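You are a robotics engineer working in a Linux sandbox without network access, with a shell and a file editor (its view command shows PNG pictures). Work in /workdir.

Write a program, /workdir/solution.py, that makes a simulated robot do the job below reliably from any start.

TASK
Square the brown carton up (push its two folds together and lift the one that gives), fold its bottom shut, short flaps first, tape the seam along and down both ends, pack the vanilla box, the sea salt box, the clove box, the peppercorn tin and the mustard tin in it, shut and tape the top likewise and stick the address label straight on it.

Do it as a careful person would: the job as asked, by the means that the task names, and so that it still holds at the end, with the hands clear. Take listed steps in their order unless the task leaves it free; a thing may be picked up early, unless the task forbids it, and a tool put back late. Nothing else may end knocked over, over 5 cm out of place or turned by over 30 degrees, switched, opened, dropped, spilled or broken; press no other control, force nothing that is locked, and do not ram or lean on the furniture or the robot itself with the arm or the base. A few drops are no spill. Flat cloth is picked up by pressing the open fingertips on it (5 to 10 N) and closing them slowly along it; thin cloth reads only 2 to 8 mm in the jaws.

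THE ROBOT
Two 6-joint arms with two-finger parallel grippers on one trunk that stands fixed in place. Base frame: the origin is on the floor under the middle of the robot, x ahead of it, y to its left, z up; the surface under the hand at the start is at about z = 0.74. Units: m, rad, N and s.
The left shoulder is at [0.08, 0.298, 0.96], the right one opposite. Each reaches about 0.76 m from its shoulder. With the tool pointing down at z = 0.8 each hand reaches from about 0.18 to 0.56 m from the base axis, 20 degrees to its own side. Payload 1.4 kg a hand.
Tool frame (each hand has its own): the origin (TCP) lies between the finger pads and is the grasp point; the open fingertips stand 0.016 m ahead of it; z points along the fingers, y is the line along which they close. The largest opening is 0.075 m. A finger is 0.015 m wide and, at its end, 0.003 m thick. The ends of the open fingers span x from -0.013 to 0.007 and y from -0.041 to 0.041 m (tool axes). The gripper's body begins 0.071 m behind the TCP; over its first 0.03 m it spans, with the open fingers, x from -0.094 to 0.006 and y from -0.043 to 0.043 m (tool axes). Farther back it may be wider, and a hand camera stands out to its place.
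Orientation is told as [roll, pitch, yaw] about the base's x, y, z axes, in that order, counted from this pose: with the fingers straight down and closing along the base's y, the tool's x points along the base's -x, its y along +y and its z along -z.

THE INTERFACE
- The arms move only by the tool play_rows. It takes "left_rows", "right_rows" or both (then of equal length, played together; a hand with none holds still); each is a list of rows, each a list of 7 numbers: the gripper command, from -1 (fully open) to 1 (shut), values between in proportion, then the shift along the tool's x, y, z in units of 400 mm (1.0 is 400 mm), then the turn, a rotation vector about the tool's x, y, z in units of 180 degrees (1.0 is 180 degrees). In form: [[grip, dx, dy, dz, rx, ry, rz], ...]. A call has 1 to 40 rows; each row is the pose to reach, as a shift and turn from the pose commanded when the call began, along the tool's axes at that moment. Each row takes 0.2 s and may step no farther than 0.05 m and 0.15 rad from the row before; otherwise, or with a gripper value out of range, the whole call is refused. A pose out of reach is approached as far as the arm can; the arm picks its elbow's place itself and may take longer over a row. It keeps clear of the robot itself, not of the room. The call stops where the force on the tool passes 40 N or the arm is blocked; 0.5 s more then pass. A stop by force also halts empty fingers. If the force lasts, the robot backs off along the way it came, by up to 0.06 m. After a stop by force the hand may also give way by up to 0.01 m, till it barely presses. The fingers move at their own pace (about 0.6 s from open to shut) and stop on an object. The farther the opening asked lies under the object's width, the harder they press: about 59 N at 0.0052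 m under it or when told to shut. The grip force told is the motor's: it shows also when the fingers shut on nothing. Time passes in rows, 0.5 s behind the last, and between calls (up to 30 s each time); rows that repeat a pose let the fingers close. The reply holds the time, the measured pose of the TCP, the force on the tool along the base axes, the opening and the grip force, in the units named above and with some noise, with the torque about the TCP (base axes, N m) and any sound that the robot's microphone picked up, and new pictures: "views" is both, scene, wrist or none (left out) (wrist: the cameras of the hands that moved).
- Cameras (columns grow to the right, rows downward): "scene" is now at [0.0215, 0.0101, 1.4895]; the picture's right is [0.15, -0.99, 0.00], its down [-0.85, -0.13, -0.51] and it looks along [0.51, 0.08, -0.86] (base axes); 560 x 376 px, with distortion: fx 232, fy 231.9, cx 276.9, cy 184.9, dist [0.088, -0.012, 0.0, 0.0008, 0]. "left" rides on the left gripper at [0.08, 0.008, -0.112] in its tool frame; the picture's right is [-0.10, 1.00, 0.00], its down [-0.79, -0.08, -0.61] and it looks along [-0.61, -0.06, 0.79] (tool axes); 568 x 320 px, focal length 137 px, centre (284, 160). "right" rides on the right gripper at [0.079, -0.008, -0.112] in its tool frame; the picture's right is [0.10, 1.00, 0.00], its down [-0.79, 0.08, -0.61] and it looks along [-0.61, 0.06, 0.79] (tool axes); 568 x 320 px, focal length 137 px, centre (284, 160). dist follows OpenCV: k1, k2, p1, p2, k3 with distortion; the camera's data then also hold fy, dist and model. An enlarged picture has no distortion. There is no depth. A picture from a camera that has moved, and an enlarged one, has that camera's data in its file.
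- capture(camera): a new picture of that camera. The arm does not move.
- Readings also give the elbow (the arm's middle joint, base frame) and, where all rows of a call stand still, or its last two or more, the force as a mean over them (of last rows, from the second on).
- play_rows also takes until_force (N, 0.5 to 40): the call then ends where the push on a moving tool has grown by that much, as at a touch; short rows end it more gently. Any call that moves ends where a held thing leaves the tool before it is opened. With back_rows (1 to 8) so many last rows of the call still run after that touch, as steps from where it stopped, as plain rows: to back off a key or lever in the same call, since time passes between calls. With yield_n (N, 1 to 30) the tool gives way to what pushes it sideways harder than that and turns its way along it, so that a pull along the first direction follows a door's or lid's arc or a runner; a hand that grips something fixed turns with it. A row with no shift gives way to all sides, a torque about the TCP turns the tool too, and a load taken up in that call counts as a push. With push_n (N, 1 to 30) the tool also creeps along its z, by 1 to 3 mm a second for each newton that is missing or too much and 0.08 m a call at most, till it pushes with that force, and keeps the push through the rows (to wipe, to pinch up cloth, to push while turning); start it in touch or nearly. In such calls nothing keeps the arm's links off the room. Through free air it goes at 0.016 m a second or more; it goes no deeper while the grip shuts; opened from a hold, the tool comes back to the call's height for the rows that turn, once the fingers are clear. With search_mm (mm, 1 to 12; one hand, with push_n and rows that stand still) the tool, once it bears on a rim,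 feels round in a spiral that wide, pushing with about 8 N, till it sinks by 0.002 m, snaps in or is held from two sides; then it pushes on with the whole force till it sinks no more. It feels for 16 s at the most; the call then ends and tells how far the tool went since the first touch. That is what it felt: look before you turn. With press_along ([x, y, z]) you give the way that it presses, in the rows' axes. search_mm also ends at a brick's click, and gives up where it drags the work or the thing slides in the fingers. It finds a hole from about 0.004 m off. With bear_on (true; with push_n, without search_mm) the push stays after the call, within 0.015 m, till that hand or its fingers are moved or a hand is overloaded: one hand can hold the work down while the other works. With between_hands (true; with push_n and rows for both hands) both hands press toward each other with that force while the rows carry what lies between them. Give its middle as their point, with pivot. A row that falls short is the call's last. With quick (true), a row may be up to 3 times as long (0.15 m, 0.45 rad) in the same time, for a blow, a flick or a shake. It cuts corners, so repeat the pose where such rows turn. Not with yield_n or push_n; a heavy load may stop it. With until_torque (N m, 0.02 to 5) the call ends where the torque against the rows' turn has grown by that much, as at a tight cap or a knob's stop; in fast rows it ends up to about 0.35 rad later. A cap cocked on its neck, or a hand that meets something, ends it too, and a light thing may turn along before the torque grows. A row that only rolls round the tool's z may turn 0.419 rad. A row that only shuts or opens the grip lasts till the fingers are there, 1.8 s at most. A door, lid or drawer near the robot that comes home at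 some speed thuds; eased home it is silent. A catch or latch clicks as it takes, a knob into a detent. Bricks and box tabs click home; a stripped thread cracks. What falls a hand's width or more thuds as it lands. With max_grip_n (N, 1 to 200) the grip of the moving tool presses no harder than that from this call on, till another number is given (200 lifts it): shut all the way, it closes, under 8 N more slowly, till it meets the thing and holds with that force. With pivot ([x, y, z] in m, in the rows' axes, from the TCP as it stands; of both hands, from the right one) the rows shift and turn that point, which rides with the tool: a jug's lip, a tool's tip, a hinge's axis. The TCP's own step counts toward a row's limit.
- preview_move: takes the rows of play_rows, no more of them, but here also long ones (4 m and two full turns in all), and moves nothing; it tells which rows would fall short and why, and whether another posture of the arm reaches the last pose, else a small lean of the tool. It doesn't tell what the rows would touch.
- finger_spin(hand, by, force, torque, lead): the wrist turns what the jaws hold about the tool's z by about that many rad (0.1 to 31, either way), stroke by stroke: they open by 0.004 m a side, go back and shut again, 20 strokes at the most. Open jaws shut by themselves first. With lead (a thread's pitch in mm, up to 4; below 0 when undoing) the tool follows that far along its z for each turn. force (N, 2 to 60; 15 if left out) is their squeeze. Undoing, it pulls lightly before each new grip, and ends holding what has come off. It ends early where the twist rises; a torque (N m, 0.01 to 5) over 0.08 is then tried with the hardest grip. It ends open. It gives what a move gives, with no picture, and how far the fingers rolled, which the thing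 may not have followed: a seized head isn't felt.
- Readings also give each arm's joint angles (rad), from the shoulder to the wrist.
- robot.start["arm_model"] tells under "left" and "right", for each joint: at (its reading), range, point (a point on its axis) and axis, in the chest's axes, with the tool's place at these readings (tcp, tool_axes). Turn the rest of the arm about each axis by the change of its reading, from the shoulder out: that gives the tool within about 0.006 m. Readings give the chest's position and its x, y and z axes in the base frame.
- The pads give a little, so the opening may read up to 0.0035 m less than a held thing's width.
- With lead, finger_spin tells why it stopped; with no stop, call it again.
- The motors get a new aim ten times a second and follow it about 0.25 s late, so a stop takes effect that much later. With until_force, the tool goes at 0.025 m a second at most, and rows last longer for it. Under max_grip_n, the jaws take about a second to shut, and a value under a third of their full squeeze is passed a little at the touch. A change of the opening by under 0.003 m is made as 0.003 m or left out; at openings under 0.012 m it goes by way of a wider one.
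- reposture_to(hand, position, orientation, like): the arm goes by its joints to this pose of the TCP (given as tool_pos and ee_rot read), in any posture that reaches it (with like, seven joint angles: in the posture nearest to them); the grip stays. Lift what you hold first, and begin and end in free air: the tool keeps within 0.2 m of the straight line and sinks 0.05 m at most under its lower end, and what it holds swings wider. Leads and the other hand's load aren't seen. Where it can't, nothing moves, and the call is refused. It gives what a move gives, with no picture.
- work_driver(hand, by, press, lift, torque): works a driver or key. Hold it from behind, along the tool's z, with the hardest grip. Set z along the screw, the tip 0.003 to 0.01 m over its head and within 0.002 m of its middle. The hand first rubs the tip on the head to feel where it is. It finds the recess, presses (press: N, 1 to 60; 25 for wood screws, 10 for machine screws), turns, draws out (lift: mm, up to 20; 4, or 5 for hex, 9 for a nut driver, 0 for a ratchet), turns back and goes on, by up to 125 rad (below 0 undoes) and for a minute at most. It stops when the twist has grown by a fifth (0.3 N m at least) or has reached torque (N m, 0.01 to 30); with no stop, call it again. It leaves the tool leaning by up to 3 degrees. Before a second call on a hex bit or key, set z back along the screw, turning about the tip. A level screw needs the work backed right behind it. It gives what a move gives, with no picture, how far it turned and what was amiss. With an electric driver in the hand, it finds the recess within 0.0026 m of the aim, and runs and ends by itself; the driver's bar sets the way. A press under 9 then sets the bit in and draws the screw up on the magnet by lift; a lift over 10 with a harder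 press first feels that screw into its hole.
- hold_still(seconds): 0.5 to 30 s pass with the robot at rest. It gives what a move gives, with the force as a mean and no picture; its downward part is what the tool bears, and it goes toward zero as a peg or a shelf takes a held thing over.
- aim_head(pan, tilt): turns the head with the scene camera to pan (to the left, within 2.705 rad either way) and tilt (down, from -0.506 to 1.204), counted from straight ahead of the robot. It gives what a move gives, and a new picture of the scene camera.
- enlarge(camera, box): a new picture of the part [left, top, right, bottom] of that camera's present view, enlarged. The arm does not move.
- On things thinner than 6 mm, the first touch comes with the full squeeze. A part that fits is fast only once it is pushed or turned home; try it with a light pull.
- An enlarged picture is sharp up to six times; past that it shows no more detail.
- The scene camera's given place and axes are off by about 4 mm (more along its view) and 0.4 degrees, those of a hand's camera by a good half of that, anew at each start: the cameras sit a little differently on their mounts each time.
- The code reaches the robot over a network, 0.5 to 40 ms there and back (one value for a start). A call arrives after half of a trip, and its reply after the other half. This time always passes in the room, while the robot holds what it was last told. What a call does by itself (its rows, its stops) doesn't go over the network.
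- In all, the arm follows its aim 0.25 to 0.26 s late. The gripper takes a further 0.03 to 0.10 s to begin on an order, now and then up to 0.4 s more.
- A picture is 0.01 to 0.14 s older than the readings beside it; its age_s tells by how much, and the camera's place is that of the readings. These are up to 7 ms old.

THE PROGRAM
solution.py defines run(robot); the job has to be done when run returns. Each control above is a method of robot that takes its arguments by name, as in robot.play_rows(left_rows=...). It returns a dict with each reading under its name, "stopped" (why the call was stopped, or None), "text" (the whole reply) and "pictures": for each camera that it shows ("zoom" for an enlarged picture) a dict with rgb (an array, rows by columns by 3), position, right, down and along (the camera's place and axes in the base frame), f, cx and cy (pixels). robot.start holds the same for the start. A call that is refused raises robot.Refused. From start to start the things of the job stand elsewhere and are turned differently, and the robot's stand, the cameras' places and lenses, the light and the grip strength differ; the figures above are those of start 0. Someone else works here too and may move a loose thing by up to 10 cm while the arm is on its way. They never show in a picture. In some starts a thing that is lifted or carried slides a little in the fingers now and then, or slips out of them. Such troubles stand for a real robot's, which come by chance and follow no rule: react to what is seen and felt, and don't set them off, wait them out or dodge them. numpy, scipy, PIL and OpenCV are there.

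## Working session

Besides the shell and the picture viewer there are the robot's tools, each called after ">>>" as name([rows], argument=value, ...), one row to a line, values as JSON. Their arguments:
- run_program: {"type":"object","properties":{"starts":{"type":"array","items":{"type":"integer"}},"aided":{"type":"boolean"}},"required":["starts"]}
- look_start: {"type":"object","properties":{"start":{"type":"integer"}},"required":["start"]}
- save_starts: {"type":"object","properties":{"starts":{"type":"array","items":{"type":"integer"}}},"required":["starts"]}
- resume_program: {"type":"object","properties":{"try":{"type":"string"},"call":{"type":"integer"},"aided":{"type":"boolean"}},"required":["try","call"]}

Start 0 reads:
clock: 0.0
left_tool_pos: [0.2795, 0.28, 1.031]
left_ee_rot: [0.005, -0.004, 0.0]
left_wrist_force: [0.2, 0.8, 0.1]
left_torque: [-0.02, -0.02, 0.01]
left_width: 0.0749
left_finger_force: 0.0
left_joint angles: [0.08, -0.014, 0.0, 1.637, 1.517, 1.578, 0.08]
left_elbow: [0.076, 0.2991, 1.224]
right_tool_pos: [0.2673, -0.0495, 1.0072]
right_ee_rot: [0.006, -0.002, 0.009]
right_wrist_force: [-0.6, 0.2, -1.4]
right_torque: [0.0, -0.02, 0.04]
right_width: 0.0749
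right_finger_force: 0.1
right_joint angles: [0.784, 0.326, 0.0, 1.335, 1.475, 1.567, 0.773]
right_elbow: [0.1339, -0.2261, 1.2098]
chest position: [0.0001, 0.0, 0.9601]
chest axes: [[1.0, 0.0004, 0.0], [-0.0004, 1.0, 0.0], [0.0, 0.0, 1.0]]
head pan, tilt: [0.148, 1.031]
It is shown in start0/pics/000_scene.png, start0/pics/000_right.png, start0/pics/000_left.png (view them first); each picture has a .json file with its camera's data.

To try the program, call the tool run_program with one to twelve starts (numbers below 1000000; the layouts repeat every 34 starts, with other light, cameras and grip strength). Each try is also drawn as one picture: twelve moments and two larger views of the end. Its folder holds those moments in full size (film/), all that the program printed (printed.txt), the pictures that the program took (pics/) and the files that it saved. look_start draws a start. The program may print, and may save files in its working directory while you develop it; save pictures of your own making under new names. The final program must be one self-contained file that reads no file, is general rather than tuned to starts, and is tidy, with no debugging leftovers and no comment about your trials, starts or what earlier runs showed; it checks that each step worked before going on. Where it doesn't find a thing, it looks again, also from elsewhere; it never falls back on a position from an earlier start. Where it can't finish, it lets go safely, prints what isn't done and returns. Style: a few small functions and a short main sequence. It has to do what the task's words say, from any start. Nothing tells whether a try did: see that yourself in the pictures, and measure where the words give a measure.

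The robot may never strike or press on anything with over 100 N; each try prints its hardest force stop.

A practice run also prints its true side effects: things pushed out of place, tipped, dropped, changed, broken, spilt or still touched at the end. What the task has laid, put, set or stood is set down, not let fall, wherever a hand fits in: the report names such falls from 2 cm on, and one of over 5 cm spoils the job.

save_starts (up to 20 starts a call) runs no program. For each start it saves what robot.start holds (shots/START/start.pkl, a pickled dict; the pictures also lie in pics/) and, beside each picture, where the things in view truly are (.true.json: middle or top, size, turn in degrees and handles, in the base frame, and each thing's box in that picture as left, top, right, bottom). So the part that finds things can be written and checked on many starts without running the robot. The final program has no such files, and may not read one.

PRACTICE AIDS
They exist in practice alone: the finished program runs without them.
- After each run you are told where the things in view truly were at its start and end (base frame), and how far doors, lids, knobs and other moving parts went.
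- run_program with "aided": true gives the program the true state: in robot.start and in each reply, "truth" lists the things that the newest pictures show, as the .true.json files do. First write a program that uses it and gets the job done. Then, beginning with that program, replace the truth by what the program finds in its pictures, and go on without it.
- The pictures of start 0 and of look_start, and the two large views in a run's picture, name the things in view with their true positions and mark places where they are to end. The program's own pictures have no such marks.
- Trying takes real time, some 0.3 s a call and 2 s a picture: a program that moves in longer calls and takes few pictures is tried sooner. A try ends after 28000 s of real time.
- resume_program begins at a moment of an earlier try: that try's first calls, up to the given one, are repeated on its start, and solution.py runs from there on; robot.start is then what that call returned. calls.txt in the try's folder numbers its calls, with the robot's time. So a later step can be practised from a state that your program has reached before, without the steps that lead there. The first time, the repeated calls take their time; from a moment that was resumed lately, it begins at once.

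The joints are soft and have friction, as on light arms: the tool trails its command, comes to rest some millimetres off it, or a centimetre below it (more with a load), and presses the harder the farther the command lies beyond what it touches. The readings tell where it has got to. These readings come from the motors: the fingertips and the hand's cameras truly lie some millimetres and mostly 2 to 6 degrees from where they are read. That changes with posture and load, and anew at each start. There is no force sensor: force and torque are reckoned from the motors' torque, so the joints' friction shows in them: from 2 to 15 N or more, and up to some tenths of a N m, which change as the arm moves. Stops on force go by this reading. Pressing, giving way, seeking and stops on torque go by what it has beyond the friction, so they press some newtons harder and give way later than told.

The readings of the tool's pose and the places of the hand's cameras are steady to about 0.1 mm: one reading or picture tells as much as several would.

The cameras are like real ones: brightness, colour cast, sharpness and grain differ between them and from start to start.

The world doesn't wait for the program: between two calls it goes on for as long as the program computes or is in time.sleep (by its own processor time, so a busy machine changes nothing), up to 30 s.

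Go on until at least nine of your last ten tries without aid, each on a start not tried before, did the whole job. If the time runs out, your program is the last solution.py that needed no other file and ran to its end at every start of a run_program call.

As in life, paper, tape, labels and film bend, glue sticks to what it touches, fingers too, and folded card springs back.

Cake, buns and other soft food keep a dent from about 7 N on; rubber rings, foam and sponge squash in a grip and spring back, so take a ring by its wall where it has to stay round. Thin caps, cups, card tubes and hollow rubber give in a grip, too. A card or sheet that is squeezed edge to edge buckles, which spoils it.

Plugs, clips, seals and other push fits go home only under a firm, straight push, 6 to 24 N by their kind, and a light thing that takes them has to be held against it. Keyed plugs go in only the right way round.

```bash
cd /workdir; ls -laR . | head -60; cat start0/pics/*.json; nproc; free -g; python3 -V
```

```text
.:
total 16
drwxr-xr-x  4 agent agent 4096 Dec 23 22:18 .
drwxr-xr-x 22 root  root  4096 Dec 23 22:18 ..
drwxr-xr-x  2 agent agent 4096 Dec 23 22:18 pics
drwxr-xr-x  3 agent agent 4096 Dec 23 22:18 start0

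./pics:
total 8
drwxr-xr-x 2 agent agent 4096 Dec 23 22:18 .
drwxr-xr-x 4 agent agent 4096 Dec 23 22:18 ..

./start0:
total 12
drwxr-xr-x 3 agent agent 4096 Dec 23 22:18 .
drwxr-xr-x 4 agent agent 4096 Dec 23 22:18 ..
drwxr-xr-x 2 agent agent 4096 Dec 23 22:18 pics

./start0/pics:
total 860
drwxr-xr-x 2 agent agent   4096 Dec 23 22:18 .
drwxr-xr-x 3 agent agent   4096 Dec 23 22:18 ..
-rw-r--r-- 1 agent agent    197 Jan  1  1970 000_left.json
-rw-r--r-- 1 agent agent 239966 Jan  1  1970 000_left.png
-rw-r--r-- 1 agent agent    196 Jan  1  1970 000_right.json
-rw-r--r-- 1 agent agent 287502 Jan  1  1970 000_right.png
-rw-r--r-- 1 agent agent    270 Jan  1  1970 000_scene.json
-rw-r--r-- 1 agent agent 324511 Jan  1  1970 000_scene.png
{"position": [0.1997, 0.2874, 1.1428], "right": [0.0947, 0.9955, 0.0055], "down": [0.7842, -0.078, 0.6156], "along": [0.6131, -0.054, -0.7882], "f": 137.3, "cx": 284.0, "cy": 160.0, "age_s": 0.116}{"position": [0.1882, -0.0579, 1.1181], "right": [-0.1096, 0.994, 0.0046], "down": [0.7848, 0.0836, 0.6141], "along": [0.61, 0.0708, -0.7892], "f": 137.3, "cx": 284.0, "cy": 160.0, "age_s": 0.133}{"position": [0.0215, 0.0101, 1.4895], "right": [0.1476, -0.989, 0.0], "down": [-0.8489, -0.1267, -0.5131], "along": [0.5075, 0.0757, -0.8583], "f": 232.0, "cx": 276.9, "cy": 184.9, "fy": 231.9, "dist": [0.088, -0.012, 0.0, 0.0008, 0], "model": "radial", "age_s": 0.132}2
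               total        used        free      shared  buff/cache   available
Mem:               3           0           3           0           0           3
Swap:              0           0           0
Python 3.13.15
```

View /workdir/start0/pics/000_scene.png

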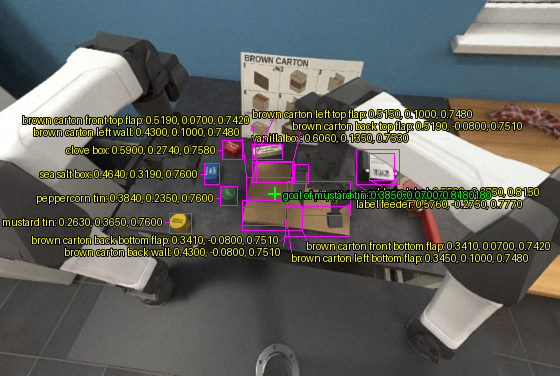

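View /workdir/start0/pics/000_right.png

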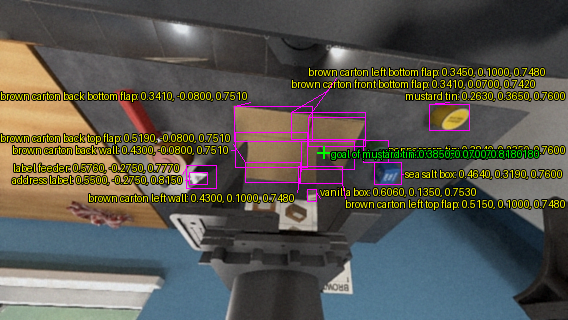

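View /workdir/start0/pics/000_left.png

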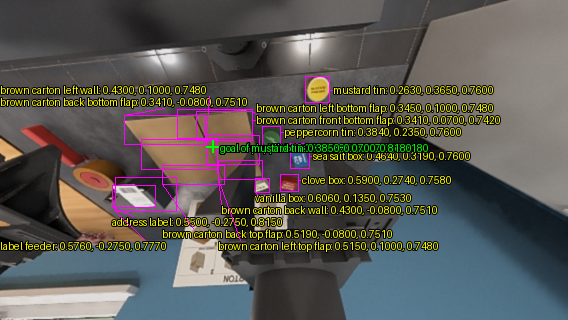

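>>> save_starts(starts=[0,1,2,3,4,5,6,7,8,9,10,11,12,13,14,15,16])

```text
shots/0: start.pkl, pics/000_scene.true.json, pics/000_right.true.json, pics/000_left.true.json
shots/1: start.pkl, pics/000_scene.true.json, pics/000_right.true.json, pics/000_left.true.json
shots/2: start.pkl, pics/000_scene.true.json, pics/000_right.true.json, pics/000_left.true.json
shots/3: start.pkl, pics/000_scene.true.json, pics/000_right.true.json, pics/000_left.true.json
shots/4: start.pkl, pics/000_scene.true.json, pics/000_right.true.json, pics/000_left.true.json
shots/5: start.pkl, pics/000_scene.true.json, pics/000_right.true.json, pics/000_left.true.json
shots/6: start.pkl, pics/000_scene.true.json, pics/000_right.true.json, pics/000_left.true.json
shots/7: start.pkl, pics/000_scene.true.json, pics/000_right.true.json, pics/000_left.true.json
shots/8: start.pkl, pics/000_scene.true.json, pics/000_right.true.json, pics/000_left.true.json
shots/9: start.pkl, pics/000_scene.true.json, pics/000_right.true.json, pics/000_left.true.json
shots/10: start.pkl, pics/000_scene.true.json, pics/000_right.true.json, pics/000_left.true.json
shots/11: start.pkl, pics/000_scene.true.json, pics/000_right.true.json, pics/000_left.true.json
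shots/12: start.pkl, pics/000_scene.true.json, pics/000_right.true.json, pics/000_left.true.json
shots/13: start.pkl, pics/000_scene.true.json, pics/000_right.true.json, pics/000_left.true.json
shots/14: start.pkl, pics/000_scene.true.json, pics/000_right.true.json, pics/000_left.true.json
shots/15: start.pkl, pics/000_scene.true.json, pics/000_right.true.json, pics/000_left.true.json
shots/16: start.pkl, pics/000_scene.true.json, pics/000_right.true.json, pics/000_left.true.json
```

>>> look_start(start=1)

```text
clock: 0.0
left_tool_pos: [0.3004, 0.2576, 0.9558]
left_ee_rot: [0.002, -0.005, 0.0]
left_wrist_force: [-0.3, -0.6, 0.4]
left_torque: [-0.01, -0.01, -0.02]
left_width: 0.0749
left_finger_force: 0.0
left_joint angles: [0.15, 0.059, 0.0, 1.861, 1.216, 1.573, 0.15]
left_elbow: [0.0949, 0.2952, 1.2242]
right_tool_pos: [0.2716, -0.034, 0.9561]
right_ee_rot: [0.002, -0.007, 0.002]
right_wrist_force: [0.1, 0.1, -0.1]
right_torque: [0.04, -0.02, 0.03]
right_width: 0.0749
right_finger_force: 0.0
right_joint angles: [0.806, 0.368, 0.0, 1.48, 1.286, 1.576, 0.806]
right_elbow: [0.1398, -0.2171, 1.206]
chest position: [-0.0001, -0.0002, 0.9598]
chest axes: [[1.0, 0.0004, 0.0], [-0.0004, 1.0, 0.0], [0.0, 0.0, 1.0]]
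head pan, tilt: [0.168, 1.086]
pictures: runs/002_start1/pics/000_scene.png, runs/002_start1/pics/000_right.png, runs/002_start1/pics/000_left.png
```

```bash
cd /workdir; ls shots/0 shots/0/pics; python3 -c "
import json,pickle
for c in ['scene','right','left']:
    d=json.load(open(f'shots/0/pics/000_{c}.true.json'))
    print(c)
    print(json.dumps(d)[:9000] if c=='scene' else len(d))
s=pickle.load(open('shots/0/start.pkl','rb'))
for k,v in s.items():
    if k!='pictures': print(k,':',v)
print({k:{a:(b if a!='rgb' else b.shape) for a,b in v.items()} for k,v in s['pictures'].items()})
"
```

```text
shots/0:
pics
start.pkl

shots/0/pics:
000_left.json
000_left.png
000_left.true.json
000_right.json
000_right.png
000_right.true.json
000_scene.json
000_scene.png
000_scene.true.json
scene
{"time_s": 0.0, "things": [{"name": "vanilla box", "centre": [0.606, 0.135, 0.753], "size": [0.115, 0.032, 0.026], "yaw": 110.0, "tilt": 0, "foot_top_z": [0.74, 0.766], "box": [252, 144, 282, 159]}, {"name": "brown carton inside", "top": [0.385, 0.07, 0.818], "size": [0.198, 0.138], "yaw": -90.0}, {"name": "sea salt box", "centre": [0.464, 0.319, 0.76], "size": [0.066, 0.046, 0.04], "yaw": 14.0, "tilt": 0, "foot_top_z": [0.74, 0.78], "box": [204, 163, 219, 184]}, {"name": "clove box", "centre": [0.59, 0.274, 0.758], "size": [0.06, 0.042, 0.036], "yaw": 67.0, "tilt": 0, "foot_top_z": [0.74, 0.776], "box": [222, 140, 242, 159]}, {"name": "peppercorn tin", "centre": [0.384, 0.235, 0.76], "size": [0.053, 0.053, 0.04], "yaw": 47.0, "tilt": 0, "foot_top_z": [0.74, 0.78], "box": [220, 186, 237, 205]}, {"name": "mustard tin", "centre": [0.263, 0.365, 0.76], "size": [0.053, 0.053, 0.04], "yaw": 91.0, "tilt": 0, "foot_top_z": [0.74, 0.78], "box": [169, 213, 191, 233]}, {"name": "address label", "centre":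 [0.55, -0.275, 0.815], "size": [0.076, 0.114, 0.0], "yaw": -90.0, "tilt": 0, "foot_top_z": [0.814, 0.816], "box": [369, 153, 394, 180]}, {"name": "brown carton back bottom flap", "centre": [0.341, -0.08, 0.751], "handles": [[0.311, -0.114, 0.751]], "moves": "turns", "axis": [0.0, -1.0, 0.0], "pivot": [0.379, -0.08, 0.751], "now": 0.0, "shut_open": [90.0, 0.0], "box": [285, 206, 349, 236]}, {"name": "brown carton front bottom flap", "centre": [0.341, 0.07, 0.742], "handles": [[0.311, 0.104, 0.742]], "moves": "turns", "axis": [0.0, 1.0, 0.0], "pivot": [0.379, 0.07, 0.742], "now": 0.0, "shut_open": [90.0, 0.0], "box": [242, 207, 302, 230]}, {"name": "brown carton back wall", "centre": [0.43, -0.08, 0.751], "moves": "turns", "axis": [-1.0, 0.0, 0.0], "pivot": [0.43, -0.185, 0.749], "now": 178.0, "shut_open": [90.0, 0.0], "box": [287, 181, 350, 215]}, {"name": "brown carton left bottom flap", "centre": [0.345, 0.1, 0.748], "handles": [[0.315, 0.076, 0.749]], "moves": "turns", "axis": [0.0, -1.0, 0.03], "pivot": [0.383, 0.1, 0.748], "now": 0.0, "shut_open": [90.0, 0.0], "box": [242, 200, 287, 225]}, {"name": "brown carton left wall", "centre": [0.43, 0.1, 0.748], "moves": "turns", "axis": [-1.0, 0.0, 0.0], "pivot": [0.43, 0.025, 0.749], "now": 2.0, "shut_open": [90.0, 0.0], "box": [246, 177, 291, 205]}, {"name": "brown carton back top flap", "centre": [0.519, -0.08, 0.751], "handles": [[0.549, -0.08, 0.751]], "moves": "turns", "axis": [0.0, 1.0, 0.0], "pivot": [0.481, -0.08, 0.751], "now": 0.0, "shut_open": [90.0, 0.0], "box": [292, 164, 308, 183]}, {"name": "brown carton front top flap", "centre": [0.519, 0.07, 0.742], "handles": [[0.549, 0.07, 0.742]], "moves": "turns", "axis": [0.0, -1.0, 0.0], "pivot": [0.481, 0.07, 0.742], "now": 0.0, "shut_open": [90.0, 0.0], "box": [256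, 161, 294, 182]}, {"name": "brown carton left top flap", "centre": [0.515, 0.1, 0.748], "handles": [[0.545, 0.1, 0.748]], "moves": "turns", "axis": [0.0, 1.0, -0.03], "pivot": [0.477, 0.1, 0.748], "now": 0.0, "shut_open": [90.0, 0.0], "box": [252, 162, 292, 182]}, {"name": "label feeder", "centre": [0.576, -0.275, 0.777], "size": [0.12, 0.118, 0.075], "yaw": -90.0, "tilt": 0, "foot_top_z": [0.74, 0.815], "box": [356, 149, 399, 184]}]}
right
2
left
2
stopped : None
text : clock: 0.0
left_tool_pos: [0.2795, 0.28, 1.031]
left_ee_rot: [0.005, -0.004, 0.0]
left_wrist_force: [0.2, 0.8, 0.1]
left_torque: [-0.02, -0.02, 0.01]
left_width: 0.0749
left_finger_force: 0.0
left_joint angles: [0.08, -0.014, 0.0, 1.637, 1.517, 1.578, 0.08]
left_elbow: [0.076, 0.2991, 1.224]
right_tool_pos: [0.2673, -0.0495, 1.0072]
right_ee_rot: [0.006, -0.002, 0.009]
right_wrist_force: [-0.6, 0.2, -1.4]
right_torque: [0.0, -0.02, 0.04]
right_width: 0.0749
right_finger_force: 0.1
right_joint angles: [0.784, 0.326, 0.0, 1.335, 1.475, 1.567, 0.773]
right_elbow: [0.1339, -0.2261, 1.2098]
chest position: [0.0001, 0.0, 0.9601]
chest axes: [[1.0, 0.0004, 0.0], [-0.0004, 1.0, 0.0], [0.0, 0.0, 1.0]]
head pan, tilt: [0.148, 1.031]
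clock : 0.0
left_tool_pos : [0.2795, 0.28, 1.031]
left_ee_rot : [0.005, -0.004, 0.0]
left_wrist_force : [0.2, 0.8, 0.1]
left_torque : [-0.02, -0.02, 0.01]
left_width : 0.0749
left_finger_force : 0.0
left_joint angles : [0.08, -0.014, 0.0, 1.637, 1.517, 1.578, 0.08]
left_elbow : [0.076, 0.2991, 1.224]
right_tool_pos : [0.2673, -0.0495, 1.0072]
right_ee_rot : [0.006, -0.002, 0.009]
right_wrist_force : [-0.6, 0.2, -1.4]
right_torque : [0.0, -0.02, 0.04]
right_width : 0.0749
right_finger_force : 0.1
right_joint angles : [0.784, 0.326, 0.0, 1.335, 1.475, 1.567, 0.773]
right_elbow : [0.1339, -0.2261, 1.2098]
chest position : [0.0001, 0.0, 0.9601]
chest axes : [[1.0, 0.0004, 0.0], [-0.0004, 1.0, 0.0], [0.0, 0.0, 1.0]]
head pan, tilt : [0.148, 1.031]
arm_model : {'left': {'at': [0.08029, -0.01484, 0.0, 1.63677, 1.51652, 1.5769, 0.07994], 'range': [[-2.58309, 3.01942], [-1.53589, 2.05949], [0.0, 0.0], [0.03491, 3.05433], [-1.53589, 1.53589], [0.03491, 3.10669], [-2.05949, 2.05949]], 'point': [[0.06, 0.3, -0.0409], [0.0799, 0.2984, 0.0], [0.0799, 0.2984, 0.0], [0.076, 0.2987, 0.264], [0.323, 0.2788, 0.3114], [0.3626, 0.2756, 0.2375], [0.3233, 0.279, 0.2021]], 'axis': [[0.0, 0.0, -1.0], [0.0803, 0.9968, 0.0], [0.0, 0.0, 0.0], [0.0803, 0.9968, 0.0], [0.0803, 0.9968, 0.0], [0.9968, -0.0803, 0.0032], [-0.0037, -0.0059, 1.0]], 'slides': [False, False, False, False, False, False, False], 'tcp': [0.2798, 0.2798, 0.0709], 'tool_axes': [[-1.0, 0.0003, -0.0037], [0.0003, 1.0, 0.0059], [0.0037, 0.0059, -1.0]]}, 'right': {'at': [0.78295, 0.3262, 0.0, 1.33588, 1.47498, 1.56748, 0.7737], 'range': [[-2.58309, 3.01942], [-1.53589, 2.05949], [0.0, 0.0], [0.03491, 3.05433], [-1.53589, 1.53589], [0.03491, 3.10669], [-2.05949, 2.05949]], 'point': [[0.06, -0.3, -0.0409], [0.0742, -0.2859, 0.0], [0.0742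, -0.2859, 0.0], [0.1341, -0.2262, 0.2501], [0.311, -0.0503, 0.2875], [0.3392, -0.0222, 0.2137], [0.3113, -0.0498, 0.1782]], 'axis': [[0.0, 0.0, 1.0], [-0.7053, 0.7089, 0.0], [0.0, 0.0, 0.0], [-0.7053, 0.7089, 0.0], [-0.7053, 0.7089, 0.0], [-0.7089, -0.7053, -0.0046], [0.0009, 0.0056, -1.0]], 'slides': [False, False, False, False, False, False, False], 'tcp': [0.2674, -0.0495, 0.0472], 'tool_axes': [[-1.0, -0.0091, -0.001], [-0.0091, 0.9999, 0.0056], [0.0009, 0.0056, -1.0]]}}
{'scene': {'position': array([0.0215, 0.0101, 1.4895]), 'right': array([ 0.1476, -0.989 ,  0.    ]), 'down': array([-0.8489, -0.1267, -0.5131]), 'along': array([ 0.5075,  0.0757, -0.8583]), 'f': 232.0, 'cx': 276.9, 'cy': 184.9, 'fy': 231.9, 'dist': array([ 0.088 , -0.012 ,  0.    ,  0.0008,  0.    ]), 'model': 'radial', 'age_s': 0.132, 'rgb': (376, 560, 3)}, 'right': {'position': array([ 0.1882, -0.0579,  1.1181]), 'right': array([-0.1096,  0.994 ,  0.0046]), 'down': array([0.7848, 0.0836, 0.6141]), 'along': array([ 0.61  ,  0.0708, -0.7892]), 'f': 137.3, 'cx': 284.0, 'cy': 160.0, 'age_s': 0.133, 'rgb': (320, 568, 3)}, 'left': {'position': array([0.1997, 0.2874, 1.1428]), 'right': array([0.0947, 0.9955, 0.0055]), 'down': array([ 0.7842, -0.078 ,  0.6156]), 'along': array([ 0.6131, -0.054 , -0.7882]), 'f': 137.3, 'cx': 284.0, 'cy': 160.0, 'age_s': 0.116, 'rgb': (320, 568, 3)}}
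```

View /workdir/shots/0/pics/000_scene.png

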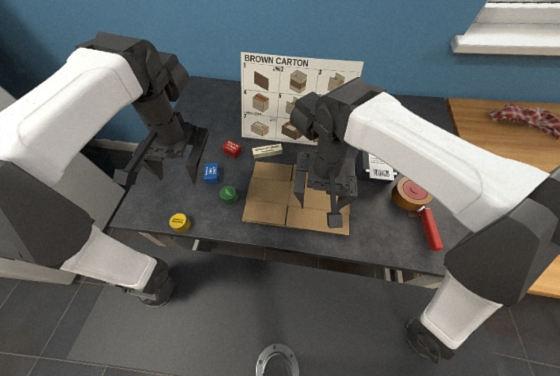

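View /workdir/runs/002_start1/pics/000_scene.png

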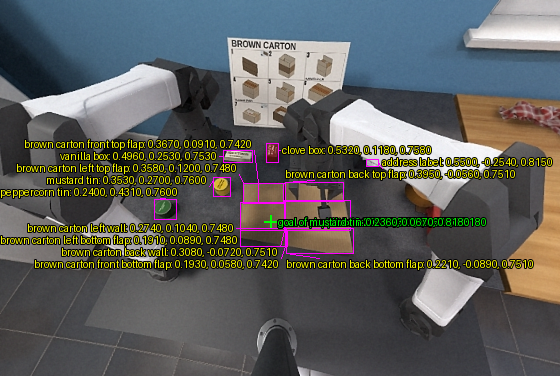

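>>> save_starts(starts=[17,18,19,20,21,22,23,24,25,26,27,28,29,30,31,32,33])

```text
shots/17: start.pkl, pics/000_scene.true.json, pics/000_right.true.json, pics/000_left.true.json
shots/18: start.pkl, pics/000_scene.true.json, pics/000_right.true.json, pics/000_left.true.json
shots/19: start.pkl, pics/000_scene.true.json, pics/000_right.true.json, pics/000_left.true.json
shots/20: start.pkl, pics/000_scene.true.json, pics/000_right.true.json, pics/000_left.true.json
shots/21: start.pkl, pics/000_scene.true.json, pics/000_right.true.json, pics/000_left.true.json
shots/22: start.pkl, pics/000_scene.true.json, pics/000_right.true.json, pics/000_left.true.json
shots/23: start.pkl, pics/000_scene.true.json, pics/000_right.true.json, pics/000_left.true.json
shots/24: start.pkl, pics/000_scene.true.json, pics/000_right.true.json, pics/000_left.true.json
shots/25: start.pkl, pics/000_scene.true.json, pics/000_right.true.json, pics/000_left.true.json
shots/26: start.pkl, pics/000_scene.true.json, pics/000_right.true.json, pics/000_left.true.json
shots/27: start.pkl, pics/000_scene.true.json, pics/000_right.true.json, pics/000_left.true.json
shots/28: start.pkl, pics/000_scene.true.json, pics/000_right.true.json, pics/000_left.true.json
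shots/29: start.pkl, pics/000_scene.true.json, pics/000_right.true.json, pics/000_left.true.json
shots/30: start.pkl, pics/000_scene.true.json, pics/000_right.true.json, pics/000_left.true.json
shots/31: start.pkl, pics/000_scene.true.json, pics/000_right.true.json, pics/000_left.true.json
shots/32: start.pkl, pics/000_scene.true.json, pics/000_right.true.json, pics/000_left.true.json
shots/33: start.pkl, pics/000_scene.true.json, pics/000_right.true.json, pics/000_left.true.json
```

```bash
cd /workdir; cat > tab.py <<'E'
import json,pickle,glob,numpy as np
for i in range(34):
    try: s=pickle.load(open(f'shots/{i}/start.pkl','rb'))
    except: continue
    T={}
    for c in ['scene','right','left']:
        for t in json.load(open(f'shots/{i}/pics/000_{c}.true.json'))['things']: T[t['name']]=t
    print('==',i,'L',s['left_tool_pos'],'R',s['right_tool_pos'],'head',s['head pan, tilt'])
    for n,t in sorted(T.items()):
        if 'flap' in n: continue
        print('   ',n,t.get('centre',t.get('top')),t.get('size',''),t.get('yaw',''),t.get('axis',''),t.get('pivot',''),t.get('now',''))
E
python3 tab.py | head -230
```

```text
== 0 L [0.2795, 0.28, 1.031] R [0.2673, -0.0495, 1.0072] head [0.148, 1.031]
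    address label [0.55, -0.275, 0.815] [0.076, 0.114, 0.0] -90.0   
    brown carton back wall [0.43, -0.08, 0.751]   [-1.0, 0.0, 0.0] [0.43, -0.185, 0.749] 178.0
    brown carton inside [0.385, 0.07, 0.818] [0.198, 0.138] -90.0   
    brown carton left wall [0.43, 0.1, 0.748]   [-1.0, 0.0, 0.0] [0.43, 0.025, 0.749] 2.0
    clove box [0.59, 0.274, 0.758] [0.06, 0.042, 0.036] 67.0   
    label feeder [0.576, -0.275, 0.777] [0.12, 0.118, 0.075] -90.0   
    mustard tin [0.263, 0.365, 0.76] [0.053, 0.053, 0.04] 91.0   
    peppercorn tin [0.384, 0.235, 0.76] [0.053, 0.053, 0.04] 47.0   
    sea salt box [0.464, 0.319, 0.76] [0.066, 0.046, 0.04] 14.0   
    vanilla box [0.606, 0.135, 0.753] [0.115, 0.032, 0.026] 110.0   
== 1 L [0.3004, 0.2576, 0.9558] R [0.2716, -0.034, 0.9561] head [0.168, 1.086]
    address label [0.55, -0.254, 0.815] [0.076, 0.114, 0.0] -85.0   
    brown carton [0.28, 0.075, 0.742] [0.21, 0.101, 0.004] -79.0   
    brown carton back wall [0.308, -0.072, 0.751]   [-0.98, -0.19, 0.0] [0.327, -0.176, 0.749] 178.0
    brown carton inside [0.236, 0.067, 0.818] [0.198, 0.138] -79.0   
    brown carton left wall [0.274, 0.104, 0.748]   [-0.98, -0.19, 0.0] [0.288, 0.031, 0.749] 2.0
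    clove box [0.532, 0.118, 0.758] [0.06, 0.042, 0.036] -177.0   
    mustard tin [0.353, 0.27, 0.76] [0.053, 0.053, 0.04] 170.0   
    peppercorn tin [0.24, 0.431, 0.76] [0.053, 0.053, 0.04] 174.0   
    sea salt box [0.577, 0.37, 0.76] [0.066, 0.046, 0.04] -152.0   
    vanilla box [0.496, 0.253, 0.753] [0.115, 0.032, 0.026] 93.0   
== 2 L [0.269, 0.5796, 0.9571] R [0.2706, -0.03, 0.9556] head [-0.04, 0.813]
    address label [0.683, -0.312, 0.815] [0.076, 0.114, 0.0] -75.0   
    brown carton [0.46, 0.045, 0.742] [0.21, 0.101, 0.004] -85.0   
    brown carton back wall [0.472, -0.105, 0.751]   [-1.0, -0.08, 0.0] [0.48, -0.209, 0.749] 178.0
    brown carton inside [0.415, 0.041, 0.818] [0.198, 0.138] -85.0   
    brown carton left wall [0.457, 0.075, 0.748]   [-1.0, -0.08, 0.0] [0.463, 0.0, 0.749] 2.0
    clove box [0.622, 0.393, 0.758] [0.06, 0.042, 0.036] 25.0   
    mustard tin [0.399, 0.292, 0.76] [0.053, 0.053, 0.04] 102.0   
    peppercorn tin [0.607, 0.178, 0.76] [0.053, 0.053, 0.04] 97.0   
    sea salt box [0.586, 0.288, 0.76] [0.066, 0.046, 0.04] -109.0   
    vanilla box [0.485, 0.244, 0.753] [0.115, 0.032, 0.026] -90.0   
== 3 L [0.3546, 0.3, 0.9557] R [0.3244, -0.0815, 0.956] head [0.225, 1.126]
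    address label [0.462, -0.317, 0.815] [0.076, 0.114, 0.0] -74.0   
    brown carton [0.368, -0.005, 0.742] [0.21, 0.101, 0.004] -76.0   
    brown carton back wall [0.403, -0.15, 0.751]   [-0.97, -0.23, 0.0] [0.428, -0.252, 0.749] 178.0
    brown carton inside [0.324, -0.015, 0.818] [0.198, 0.138] -76.0   
    brown carton left wall [0.361, 0.025, 0.748]   [-0.97, -0.23, 0.0] [0.378, -0.048, 0.749] 2.0
    clove box [0.423, 0.207, 0.758] [0.06, 0.042, 0.036] 8.0   
    mustard tin [0.425, 0.351, 0.76] [0.053, 0.053, 0.04] 87.0   
    peppercorn tin [0.309, 0.194, 0.76] [0.053, 0.053, 0.04] -67.0   
    sea salt box [0.327, 0.29, 0.76] [0.066, 0.046, 0.04] 107.0   
    vanilla box [0.581, 0.26, 0.753] [0.115, 0.032, 0.026] 52.0   
== 4 L [0.3593, 0.3682, 0.956] R [0.2717, -0.011, 0.9564] head [0.101, 0.956]
    address label [0.678, -0.262, 0.815] [0.076, 0.114, 0.0] -80.0   
    brown carton back wall [0.459, -0.041, 0.751]   [-1.0, 0.08, 0.0] [0.45, -0.146, 0.749] 178.0
    brown carton inside [0.426, 0.112, 0.818] [0.198, 0.138] -95.0   
    brown carton left wall [0.473, 0.138, 0.748]   [-1.0, 0.08, 0.0] [0.467, 0.063, 0.749] 2.0
    clove box [0.556, 0.336, 0.758] [0.06, 0.042, 0.036] 65.0   
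    mustard tin [0.574, 0.229, 0.76] [0.053, 0.053, 0.04] -180.0   
    peppercorn tin [0.58, 0.503, 0.76] [0.053, 0.053, 0.04] 152.0   
    sea salt box [0.665, 0.316, 0.76] [0.066, 0.046, 0.04] -13.0   
    vanilla box [0.662, 0.198, 0.753] [0.115, 0.032, 0.026] -65.0   
== 5 L [0.262, 0.5859, 0.9568] R [0.2962, -0.4062, 0.9524] head [0.222, 1.018]
    address label [0.516, -0.251, 0.815] [0.076, 0.114, 0.0] -86.0   
    brown carton [0.45, 0.012, 0.742] [0.21, 0.101, 0.004] -3.0   
    brown carton inside [0.448, -0.033, 0.818] [0.198, 0.138] -3.0   
    clove box [0.503, 0.323, 0.758] [0.06, 0.042, 0.036] 123.0   
    label feeder [0.542, -0.249, 0.777] [0.12, 0.118, 0.075] -86.0   
    mustard tin [0.517, 0.437, 0.76] [0.053, 0.053, 0.04] -42.0   
    peppercorn tin [0.646, 0.317, 0.76] [0.053, 0.053, 0.04] -72.0   
    red tape gun [0.49, -0.435, 0.769] [0.307, 0.125, 0.058] 15.0   
    sea salt box [0.676, 0.411, 0.76] [0.066, 0.046, 0.04] -3.0   
    vanilla box [0.386, 0.277, 0.753] [0.115, 0.032, 0.026] -67.0   
== 6 L [0.2891, 0.1658, 1.023] R [0.2615, -0.0741, 0.9961] head [0.129, 1.077]
    address label [0.522, -0.359, 0.815] [0.076, 0.114, 0.0] -86.0   
    brown carton back wall [0.359, -0.198, 0.751]   [-0.99, -0.17, 0.0] [0.377, -0.302, 0.749] 178.0
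    brown carton inside [0.29, -0.058, 0.818] [0.198, 0.138] -80.0   
    brown carton left wall [0.329, -0.021, 0.748]   [-0.99, -0.17, 0.0] [0.341, -0.095, 0.749] 2.0
    clove box [0.471, 0.113, 0.758] [0.06, 0.042, 0.036] 89.0   
    mustard tin [0.527, 0.305, 0.76] [0.053, 0.053, 0.04] -77.0   
    peppercorn tin [0.254, 0.354, 0.76] [0.053, 0.053, 0.04] -34.0   
    sea salt box [0.282, 0.139, 0.76] [0.066, 0.046, 0.04] 165.0   
    vanilla box [0.381, 0.235, 0.753] [0.115, 0.032, 0.026] 62.0   
== 7 L [0.2959, 0.1531, 1.0204] R [0.3222, -0.0878, 0.9565] head [0.082, 1.082]
    address label [0.587, -0.356, 0.815] [0.076, 0.114, 0.0] -103.0   
    brown carton back wall [0.536, -0.13, 0.751]   [-0.29, -0.96, 0.0] [0.637, -0.161, 0.749] 178.0
    brown carton inside [0.38, -0.13, 0.818] [0.198, 0.138] -17.0   
    brown carton left wall [0.364, -0.078, 0.748]   [-0.29, -0.96, 0.0] [0.436, -0.1, 0.749] 2.0
    clove box [0.376, 0.369, 0.758] [0.06, 0.042, 0.036] 5.0   
    label feeder [0.612, -0.362, 0.777] [0.12, 0.118, 0.075] -103.0   
    mustard tin [0.288, 0.351, 0.76] [0.053, 0.053, 0.04] -136.0   
    peppercorn tin [0.255, 0.151, 0.76] [0.053, 0.053, 0.04] -137.0   
    sea salt box [0.439, 0.26, 0.76] [0.066, 0.046, 0.04] 97.0   
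    vanilla box [0.556, 0.184, 0.753] [0.115, 0.032, 0.026] 14.0   
== 8 L [0.3238, 0.2237, 0.9552] R [0.2676, -0.0546, 0.9917] head [0.147, 0.984]
    address label [0.6, -0.275, 0.815] [0.076, 0.114, 0.0] -90.0   
    brown carton back wall [0.418, -0.064, 0.751]   [-1.0, 0.09, 0.0] [0.408, -0.168, 0.749] 178.0
    brown carton inside [0.387, 0.09, 0.818] [0.198, 0.138] -95.0   
    brown carton left wall [0.435, 0.115, 0.748]   [-1.0, 0.09, 0.0] [0.428, 0.041, 0.749] 2.0
    clove box [0.659, 0.057, 0.758] [0.06, 0.042, 0.036] 163.0   
    mustard tin [0.391, 0.261, 0.76] [0.053, 0.053, 0.04] -157.0   
    peppercorn tin [0.473, 0.44, 0.76] [0.053, 0.053, 0.04] -22.0   
    sea salt box [0.586, 0.435, 0.76] [0.066, 0.046, 0.04] -33.0   
    vanilla box [0.588, 0.232, 0.753] [0.115, 0.032, 0.026] -150.0   
== 9 L [0.3354, 0.2775, 0.9553] R [0.2701, -0.0315, 0.9881] head [0.155, 1.042]
    address label [0.474, -0.295, 0.815] [0.076, 0.114, 0.0] -87.0   
    brown carton [0.343, 0.038, 0.742] [0.21, 0.101, 0.004] -72.0   
    brown carton back wall [0.389, -0.104, 0.751]   [-0.95, -0.31, 0.0] [0.422, -0.204, 0.749] 178.0
    brown carton inside [0.301, 0.025, 0.818] [0.198, 0.138] -72.0   
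    brown carton left wall [0.334, 0.067, 0.748]   [-0.95, -0.31, 0.0] [0.357, -0.004, 0.749] 2.0
    clove box [0.264, 0.315, 0.758] [0.06, 0.042, 0.036] 171.0   
    mustard tin [0.388, 0.252, 0.76] [0.053, 0.053, 0.04] 33.0   
    peppercorn tin [0.273, 0.445, 0.76] [0.053, 0.053, 0.04] -155.0   
    sea salt box [0.516, 0.2, 0.76] [0.066, 0.046, 0.04] 162.0   
    vanilla box [0.486, 0.383, 0.753] [0.115, 0.032, 0.026] 0.0   
== 10 L [0.3308, 0.3389, 0.977] R [0.3145, -0.3525, 0.9536] head [0.162, 1.094]
    address label [0.4, -0.203, 0.815] [0.076, 0.114, 0.0] -97.0   
    brown carton back wall [0.424, -0.027, 0.751]   [-1.0, 0.1, 0.0] [0.414, -0.131, 0.749] 178.0
    brown carton inside [0.395, 0.127, 0.818] [0.198, 0.138] -96.0   
    brown carton left wall [0.442, 0.152, 0.748]   [-1.0, 0.1, 0.0] [0.435, 0.078, 0.749] 2.0
    clove box [0.442, 0.386, 0.758] [0.06, 0.042, 0.036] 74.0   
    label feeder [0.426, -0.206, 0.777] [0.12, 0.118, 0.075] -97.0   
    mustard tin [0.357, 0.48, 0.76] [0.053, 0.053, 0.04] -48.0   
    peppercorn tin [0.301, 0.286, 0.76] [0.053, 0.053, 0.04] -102.0   
    red tape gun [0.452, -0.383, 0.769] [0.307, 0.125, 0.058] -6.0   
    sea salt box [0.538, 0.361, 0.76] [0.066, 0.046, 0.04] -83.0   
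    vanilla box [0.218, 0.292, 0.753] [0.115, 0.032, 0.026] -88.0   
== 11 L [0.319, 0.5312, 0.9569] R [0.3046, -0.1362, 0.9566] head [-0.105, 0.846]
    address label [0.619, -0.408, 0.815] [0.076, 0.114, 0.0] -92.0   
    brown carton [0.458, -0.081, 0.742] [0.21, 0.101, 0.004] -87.0   
    brown carton back wall [0.466, -0.23, 0.751]   [-1.0, -0.05, 0.0] [0.471, -0.335, 0.749] 178.0
    brown carton inside [0.414, -0.083, 0.818] [0.198, 0.138] -87.0   
    brown carton left wall [0.457, -0.051, 0.748]   [-1.0, -0.05, 0.0] [0.461, -0.125, 0.749] 2.0
    clove box [0.515, 0.109, 0.758] [0.06, 0.042, 0.036] -172.0   
    mustard tin [0.405, 0.146, 0.76] [0.053, 0.053, 0.04] -163.0   
    peppercorn tin [0.608, 0.176, 0.76] [0.053, 0.053, 0.04] 29.0   
    sea salt box [0.527, 0.252, 0.76] [0.066, 0.046, 0.04] 77.0   
    vanilla box [0.413, 0.303, 0.753] [0.115, 0.032, 0.026] -130.0   
== 12 L [0.2321, 0.4936, 1.0206] R [0.2864, -0.4269, 0.9535] head [0.098, 1.115]
    address label [0.589, -0.274, 0.815] [0.076, 0.114, 0.0] -120.0   
    brown carton [0.418, -0.033, 0.742] [0.21, 0.101, 0.004] -98.0   
    brown carton back wall [0.397, -0.182, 0.751]   [-0.99, 0.14, 0.0] [0.382, -0.285, 0.749] 178.0
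    brown carton inside [0.374, -0.027, 0.818] [0.198, 0.138] -98.0   
    clove box [0.351, 0.291, 0.758] [0.06, 0.042, 0.036] 5.0   
    label feeder [0.612, -0.287, 0.777] [0.12, 0.118, 0.075] -120.0   
    mustard tin [0.669, 0.277, 0.76] [0.053, 0.053, 0.04] 153.0   
    peppercorn tin [0.592, 0.126, 0.76] [0.053, 0.053, 0.04] -121.0   
    red tape gun [0.558, -0.482, 0.769] [0.307, 0.125, 0.058] 1.0   
    sea salt box [0.614, 0.358, 0.76] [0.066, 0.046, 0.04] 168.0   
    vanilla box [0.5, 0.251, 0.753] [0.115, 0.032, 0.026] 38.0   
== 13 L [0.2305, 0.4985, 1.0259] R [0.2708, -0.04, 0.9558] head [0.047, 0.951]
    address label [0.6, -0.325, 0.815] [0.076, 0.114, 0.0] -90.0   
    brown carton back wall [0.48, -0.13, 0.751]   [-1.0, 0.0, 0.0] [0.48, -0.235, 0.749] 178.0
    brown carton inside [0.435, 0.02, 0.818] [0.198, 0.138] -90.0   
    brown carton left wall [0.48, 0.05, 0.748]   [-1.0, 0.0, 0.0] [0.48, -0.025, 0.749] 2.0
    clove box [0.595, 0.174, 0.758] [0.06, 0.042, 0.036] 155.0   
    mustard tin [0.4, 0.179, 0.76] [0.053, 0.053, 0.04] -134.0   
    peppercorn tin [0.312, 0.168, 0.76] [0.053, 0.053, 0.04] 10.0   
    sea salt box [0.566, 0.357, 0.76] [0.066, 0.046, 0.04] 109.0   
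    vanilla box [0.44, 0.291, 0.753] [0.115, 0.032, 0.026] 85.0   
== 14 L [0.2645, 0.4624, 0.9544] R [0.2986, -0.1499, 1.0022] head [0.01, 0.941]
    address label [0.6, -0.414, 0.815] [0.076, 0.114, 0.0] -77.0   
    brown carton back wall [0.454, -0.242, 0.751]   [-0.93, 0.37, 0.0] [0.415, -0.339, 0.749] 178.0
    brown carton inside [0.469, -0.086, 0.818] [0.198, 0.138] -112.0   
    brown carton left wall [0.522, -0.075, 0.748]   [-0.93, 0.37, 0.0] [0.494, -0.144, 0.749] 2.0
    clove box [0.439, 0.135, 0.758] [0.06, 0.042, 0.036] 160.0   
    mustard tin [0.541, 0.097, 0.76] [0.053, 0.053, 0.04] 50.0   
    peppercorn tin [0.697, 0.177, 0.76] [0.053, 0.053, 0.04] -156.0   
    sea salt box [0.665, 0.082, 0.76] [0.066, 0.046, 0.04] -106.0   
    vanilla box [0.56, 0.338, 0.753] [0.115, 0.032, 0.026] -176.0   
== 15 L [0.2695, 0.5786, 0.9574] R [0.2707, -0.0298, 0.9554] head [0.168, 1.018]
    address label [0.542, -0.308, 0.815] [0.076, 0.114, 0.0] -83.0   
    brown carton [0.42, -0.004, 0.742] [0.21, 0.101, 0.004] -84.0   
    brown carton back wall [0.434, -0.153, 0.751]   [-1.0, -0.1, 0.0] [0.445, -0.258, 0.749] 178.0
    brown carton inside [0.375, -0.008, 0.818] [0.198, 0.138] -84.0   
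    brown carton left wall [0.417, 0.026, 0.748]   [-1.0, -0.1, 0.0] [0.424, -0.049, 0.749] 2.0
    clove box [0.527, 0.163, 0.758] [0.06, 0.042, 0.036] -50.0   
    mustard tin [0.412, 0.427, 0.76] [0.053, 0.053, 0.04] 118.0   
    peppercorn tin [0.552, 0.409, 0.76] [0.053, 0.053, 0.04] -101.0   
    sea salt box [0.542, 0.289, 0.76] [0.066, 0.046, 0.04] -161.0   
    vanilla box [0.392, 0.191, 0.753] [0.115, 0.032, 0.026] 44.0   
== 16 L [0.2134, 0.5107, 0.9757] R [0.2967, -0.4049, 0.9529] head [-0.04, 0.963]
    address label [0.609, -0.268, 0.815] [0.076, 0.114, 0.0] -82.0   
    brown carton back wall [0.353, -0.122, 0.751]   [-0.97, 0.26, 0.0] [0.325, -0.224, 0.749] 178.0
    brown carton inside [0.349, 0.034, 0.818] [0.198, 0.138] -105.0   
    brown carton right wall [0.345, -0.152, 0.744]   [-0.97, 0.26, 0.0] [0.365, -0.079, 0.743] 2.0
    clove box [0.512, 0.261, 0.758] [0.06, 0.042, 0.036] 156.0   
    label feeder [0.634, -0.265, 0.777] [0.12, 0.118, 0.075] -82.0   
    mustard tin [0.425, 0.357, 0.76] [0.053, 0.053, 0.04] 74.0   
    peppercorn tin [0.195, 0.095, 0.76] [0.053, 0.053, 0.04] 121.0   
    red tape gun [0.367, -0.408, 0.769] [0.307, 0.125, 0.058] 11.0   
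    sea salt box [0.425, 0.243, 0.76] [0.066, 0.046, 0.04] 173.0   
    vanilla box [0.259, 0.308, 0.753] [0.115, 0.032, 0.026] 102.0   
== 17 L [0.341, 0.1954, 0.9556] R [0.2706, -0.0387, 0.9562] head [0.131, 1.0]
    address label [0.632, -0.305, 0.815] [0.076, 0.114, 0.0] -80.0   
    brown carton [0.409, 0.01, 0.742] [0.21, 0.101, 0.004] -75.0   
    brown carton back wall [0.449, -0.135, 0.751]   [-0.96, -0.27, 0.0] [0.477, -0.236, 0.749] 178.0
    brown carton inside [0.366, -0.002, 0.818] [0.198, 0.138] -75.0   
    brown carton left wall [0.401, 0.039, 0.748]   [-0.96, -0.27, 0.0] [0.421, -0.034, 0.749] 2.0
    clove box [0.541, 0.286, 0.758] [0.06, 0.042, 0.036] -164.0   
    mustard tin [0.599, 0.138, 0.76] [0.053, 0.053, 0.04] -8.0   
    peppercorn tin [0.422, 0.229, 0.76] [0.053, 0.053, 0.04] 179.0   
    sea salt box [0.688, 0.067, 0.76] [0.066, 0.046, 0.04] 139.0   
    vanilla box [0.375, 0.436, 0.753] [0.115, 0.032, 0.026] -37.0   
== 18 L [0.1588, 0.5425, 0.9807] R [0.3154, -0.3474, 0.9513] head [0.199, 1.03]
    address label [0.45, -0.212, 0.815] [0.076, 0.114, 0.0] -88.0   
    brown carton back wall [0.315, -0.004, 0.751]   [-0.75, 0.67, 0.0] [0.245, -0.082, 0.749] 178.0
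    brown carton inside [0.382, 0.138, 0.818] [0.198, 0.138] -132.0   
    brown carton right wall [0.295, -0.026, 0.744]   [-0.75, 0.67, 0.0] [0.345, 0.03, 0.743] 2.0
    clove box [0.387, 0.449, 0.758] [0.06, 0.042, 0.036] 69.0   
    label feeder [0.476, -0.211, 0.777] [0.12, 0.118, 0.075] -88.0   
    mustard tin [0.536, 0.431, 0.76] [0.053, 0.053, 0.04] 40.0   
    peppercorn tin [0.275, 0.456, 0.76] [0.053, 0.053, 0.04] 98.0   
    red tape gun [0.456, -0.376, 0.769] [0.307, 0.125, 0.058] -11.0   
    sea salt box [0.405, 0.534, 0.76] [0.066, 0.046, 0.04] 172.0   
    vanilla box [0.41, 0.347, 0.753] [0.115, 0.032, 0.026] -39.0   
== 19 L [0.3041, 0.3254, 1.0069] R [0.3117, -0.3629, 0.9529] head [-0.007, 0.894]
    address label [0.475, -0.269, 0.815] [0.076, 0.114, 0.0] -84.0   
    brown carton back wall [0.333, -0.028, 0.751]   [-0.9, 0.44, 0.0] [0.287, -0.122, 0.749] 178.0
    brown carton inside [0.359, 0.127, 0.818] [0.198, 0.138] -116.0   
    brown carton left wall [0.413, 0.134, 0.748]   [-0.9, 0.44, 0.0] [0.38, 0.067, 0.749] 2.0
    brown carton right wall [0.32, -0.055, 0.744]   [-0.9, 0.44, 0.0] [0.353, 0.013, 0.743] 2.0
    clove box [0.579, 0.183, 0.758] [0.06, 0.042, 0.036] -32.0   
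    label feeder [0.501, -0.266, 0.777] [0.12, 0.118, 0.075] -84.0   
    mustard tin [0.459, 0.316, 0.76] [0.053, 0.053, 0.04] -108.0   
    peppercorn tin [0.378, 0.483, 0.76] [0.053, 0.053, 0.04] 178.0   
    red tape gun [0.46, -0.416, 0.769] [0.307, 0.125, 0.058] -8.0   
    sea salt box [0.498, 0.452, 0.76] [0.066, 0.046, 0.04] 133.0   
    vanilla box [0.329, 0.383, 0.753] [0.115, 0.032, 0.026] 1.0   
== 20 L [0.3087, 0.2986, 0.9564] R [0.2711, -0.0398, 0.9558] head [0.199, 0.965]
    address label [0.645, -0.306, 0.815] [0.076, 0.114, 0.0] -102.0   
    brown carton back wall [0.458, -0.042, 0.751]   [-0.96, -0.29, 0.0] [0.487, -0.143, 0.749] 178.0
    brown carton inside [0.372, 0.089, 0.818] [0.198, 0.138] -73.0   
    brown carton left wall [0.406, 0.131, 0.748]   [-0.96, -0.29, 0.0] [0.428, 0.059, 0.749] 2.0
    clove box [0.516, 0.343, 0.758] [0.06, 0.042, 0.036] 58.0   
    mustard tin [0.333, 0.406, 0.76] [0.053, 0.053, 0.04] 78.0   
    peppercorn tin [0.692, 0.374, 0.76] [0.053, 0.053, 0.04] 6.0   
    sea salt box [0.563, 0.198, 0.76] [0.066, 0.046, 0.04] -26.0   Exception ignored on flushing sys.stdout:
BrokenPipeError: [Errno 32] Broken pipe
```

```bash
cd /workdir; cat > tab.py <<'E'
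import json,pickle,glob,numpy as np
for i in range(34):
    s=pickle.load(open(f'shots/{i}/start.pkl','rb'))
    T={}
    for c in ['scene','right','left']:
        for t in json.load(open(f'shots/{i}/pics/000_{c}.true.json'))['things']: T[t['name']]=t
    g=lambda n:(T[n].get('centre',T[n].get('top'))[:2],T[n].get('yaw')) if n in T else None
    print(i,'in',g('brown carton inside'),'lab',g('address label'),'gun',g('red tape gun'), [n for n in T if not any(k in n for k in ['carton','label','gun','box','tin'])])
E
python3 tab.py
python3 -c "
from PIL import Image
for k in range(3):
    W=Image.new('RGB',(560*3,376*4))
    for j in range(12):
        i=k*12+j
        if i<34: W.paste(Image.open(f'shots/{i}/pics/000_scene.png'),(560*(j%3),376*(j//3)))
    W.save(f'pics/all{k}.png')
"
```

```text
0 in ([0.385, 0.07], -90.0) lab ([0.55, -0.275], -90.0) gun None []
1 in ([0.236, 0.067], -79.0) lab ([0.55, -0.254], -85.0) gun None []
2 in ([0.415, 0.041], -85.0) lab ([0.683, -0.312], -75.0) gun None []
3 in ([0.324, -0.015], -76.0) lab ([0.462, -0.317], -74.0) gun None []
4 in ([0.426, 0.112], -95.0) lab ([0.678, -0.262], -80.0) gun None []
5 in ([0.448, -0.033], -3.0) lab ([0.516, -0.251], -86.0) gun ([0.49, -0.435], 15.0) []
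6 in ([0.29, -0.058], -80.0) lab ([0.522, -0.359], -86.0) gun None []
7 in ([0.38, -0.13], -17.0) lab ([0.587, -0.356], -103.0) gun None []
8 in ([0.387, 0.09], -95.0) lab ([0.6, -0.275], -90.0) gun None []
9 in ([0.301, 0.025], -72.0) lab ([0.474, -0.295], -87.0) gun None []
10 in ([0.395, 0.127], -96.0) lab ([0.4, -0.203], -97.0) gun ([0.452, -0.383], -6.0) []
11 in ([0.414, -0.083], -87.0) lab ([0.619, -0.408], -92.0) gun None []
12 in ([0.374, -0.027], -98.0) lab ([0.589, -0.274], -120.0) gun ([0.558, -0.482], 1.0) []
13 in ([0.435, 0.02], -90.0) lab ([0.6, -0.325], -90.0) gun None []
14 in ([0.469, -0.086], -112.0) lab ([0.6, -0.414], -77.0) gun None []
15 in ([0.375, -0.008], -84.0) lab ([0.542, -0.308], -83.0) gun None []
16 in ([0.349, 0.034], -105.0) lab ([0.609, -0.268], -82.0) gun ([0.367, -0.408], 11.0) []
17 in ([0.366, -0.002], -75.0) lab ([0.632, -0.305], -80.0) gun None []
18 in ([0.382, 0.138], -132.0) lab ([0.45, -0.212], -88.0) gun ([0.456, -0.376], -11.0) []
19 in ([0.359, 0.127], -116.0) lab ([0.475, -0.269], -84.0) gun ([0.46, -0.416], -8.0) []
20 in ([0.372, 0.089], -73.0) lab ([0.645, -0.306], -102.0) gun None []
21 in ([0.324, -0.01], -81.0) lab ([0.552, -0.291], -96.0) gun None []
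22 in ([0.423, 0.143], -90.0) lab ([0.598, -0.18], -95.0) gun None []
23 in ([0.474, -0.034], -94.0) lab ([0.602, -0.361], -92.0) gun None []
24 in ([0.489, 0.088], -109.0) lab ([0.67, -0.174], -92.0) gun None []
25 in ([0.402, -0.013], -115.0) lab ([0.605, -0.342], -89.0) gun None []
26 in ([0.376, -0.026], -85.0) lab ([0.588, -0.35], -94.0) gun None []
27 in ([0.273, -0.103], -92.0) lab ([0.5, -0.425], -90.0) gun ([0.394, -0.548], 5.0) []
28 in ([0.448, 0.118], -122.0) lab ([0.586, -0.212], -98.0) gun None []
29 in ([0.413, -0.013], -65.0) lab ([0.568, -0.308], -100.0) gun None []
30 in ([0.396, -0.007], -90.0) lab ([0.6, -0.375], -90.0) gun None []
31 in ([0.408, 0.099], -98.0) lab ([0.588, -0.199], -93.0) gun None []
32 in ([0.407, 0.017], -122.0) lab ([0.662, -0.29], -90.0) gun None []
33 in ([0.375, 0.001], -108.0) lab ([0.548, -0.302], -95.0) gun ([0.437, -0.441], -2.0) []
```

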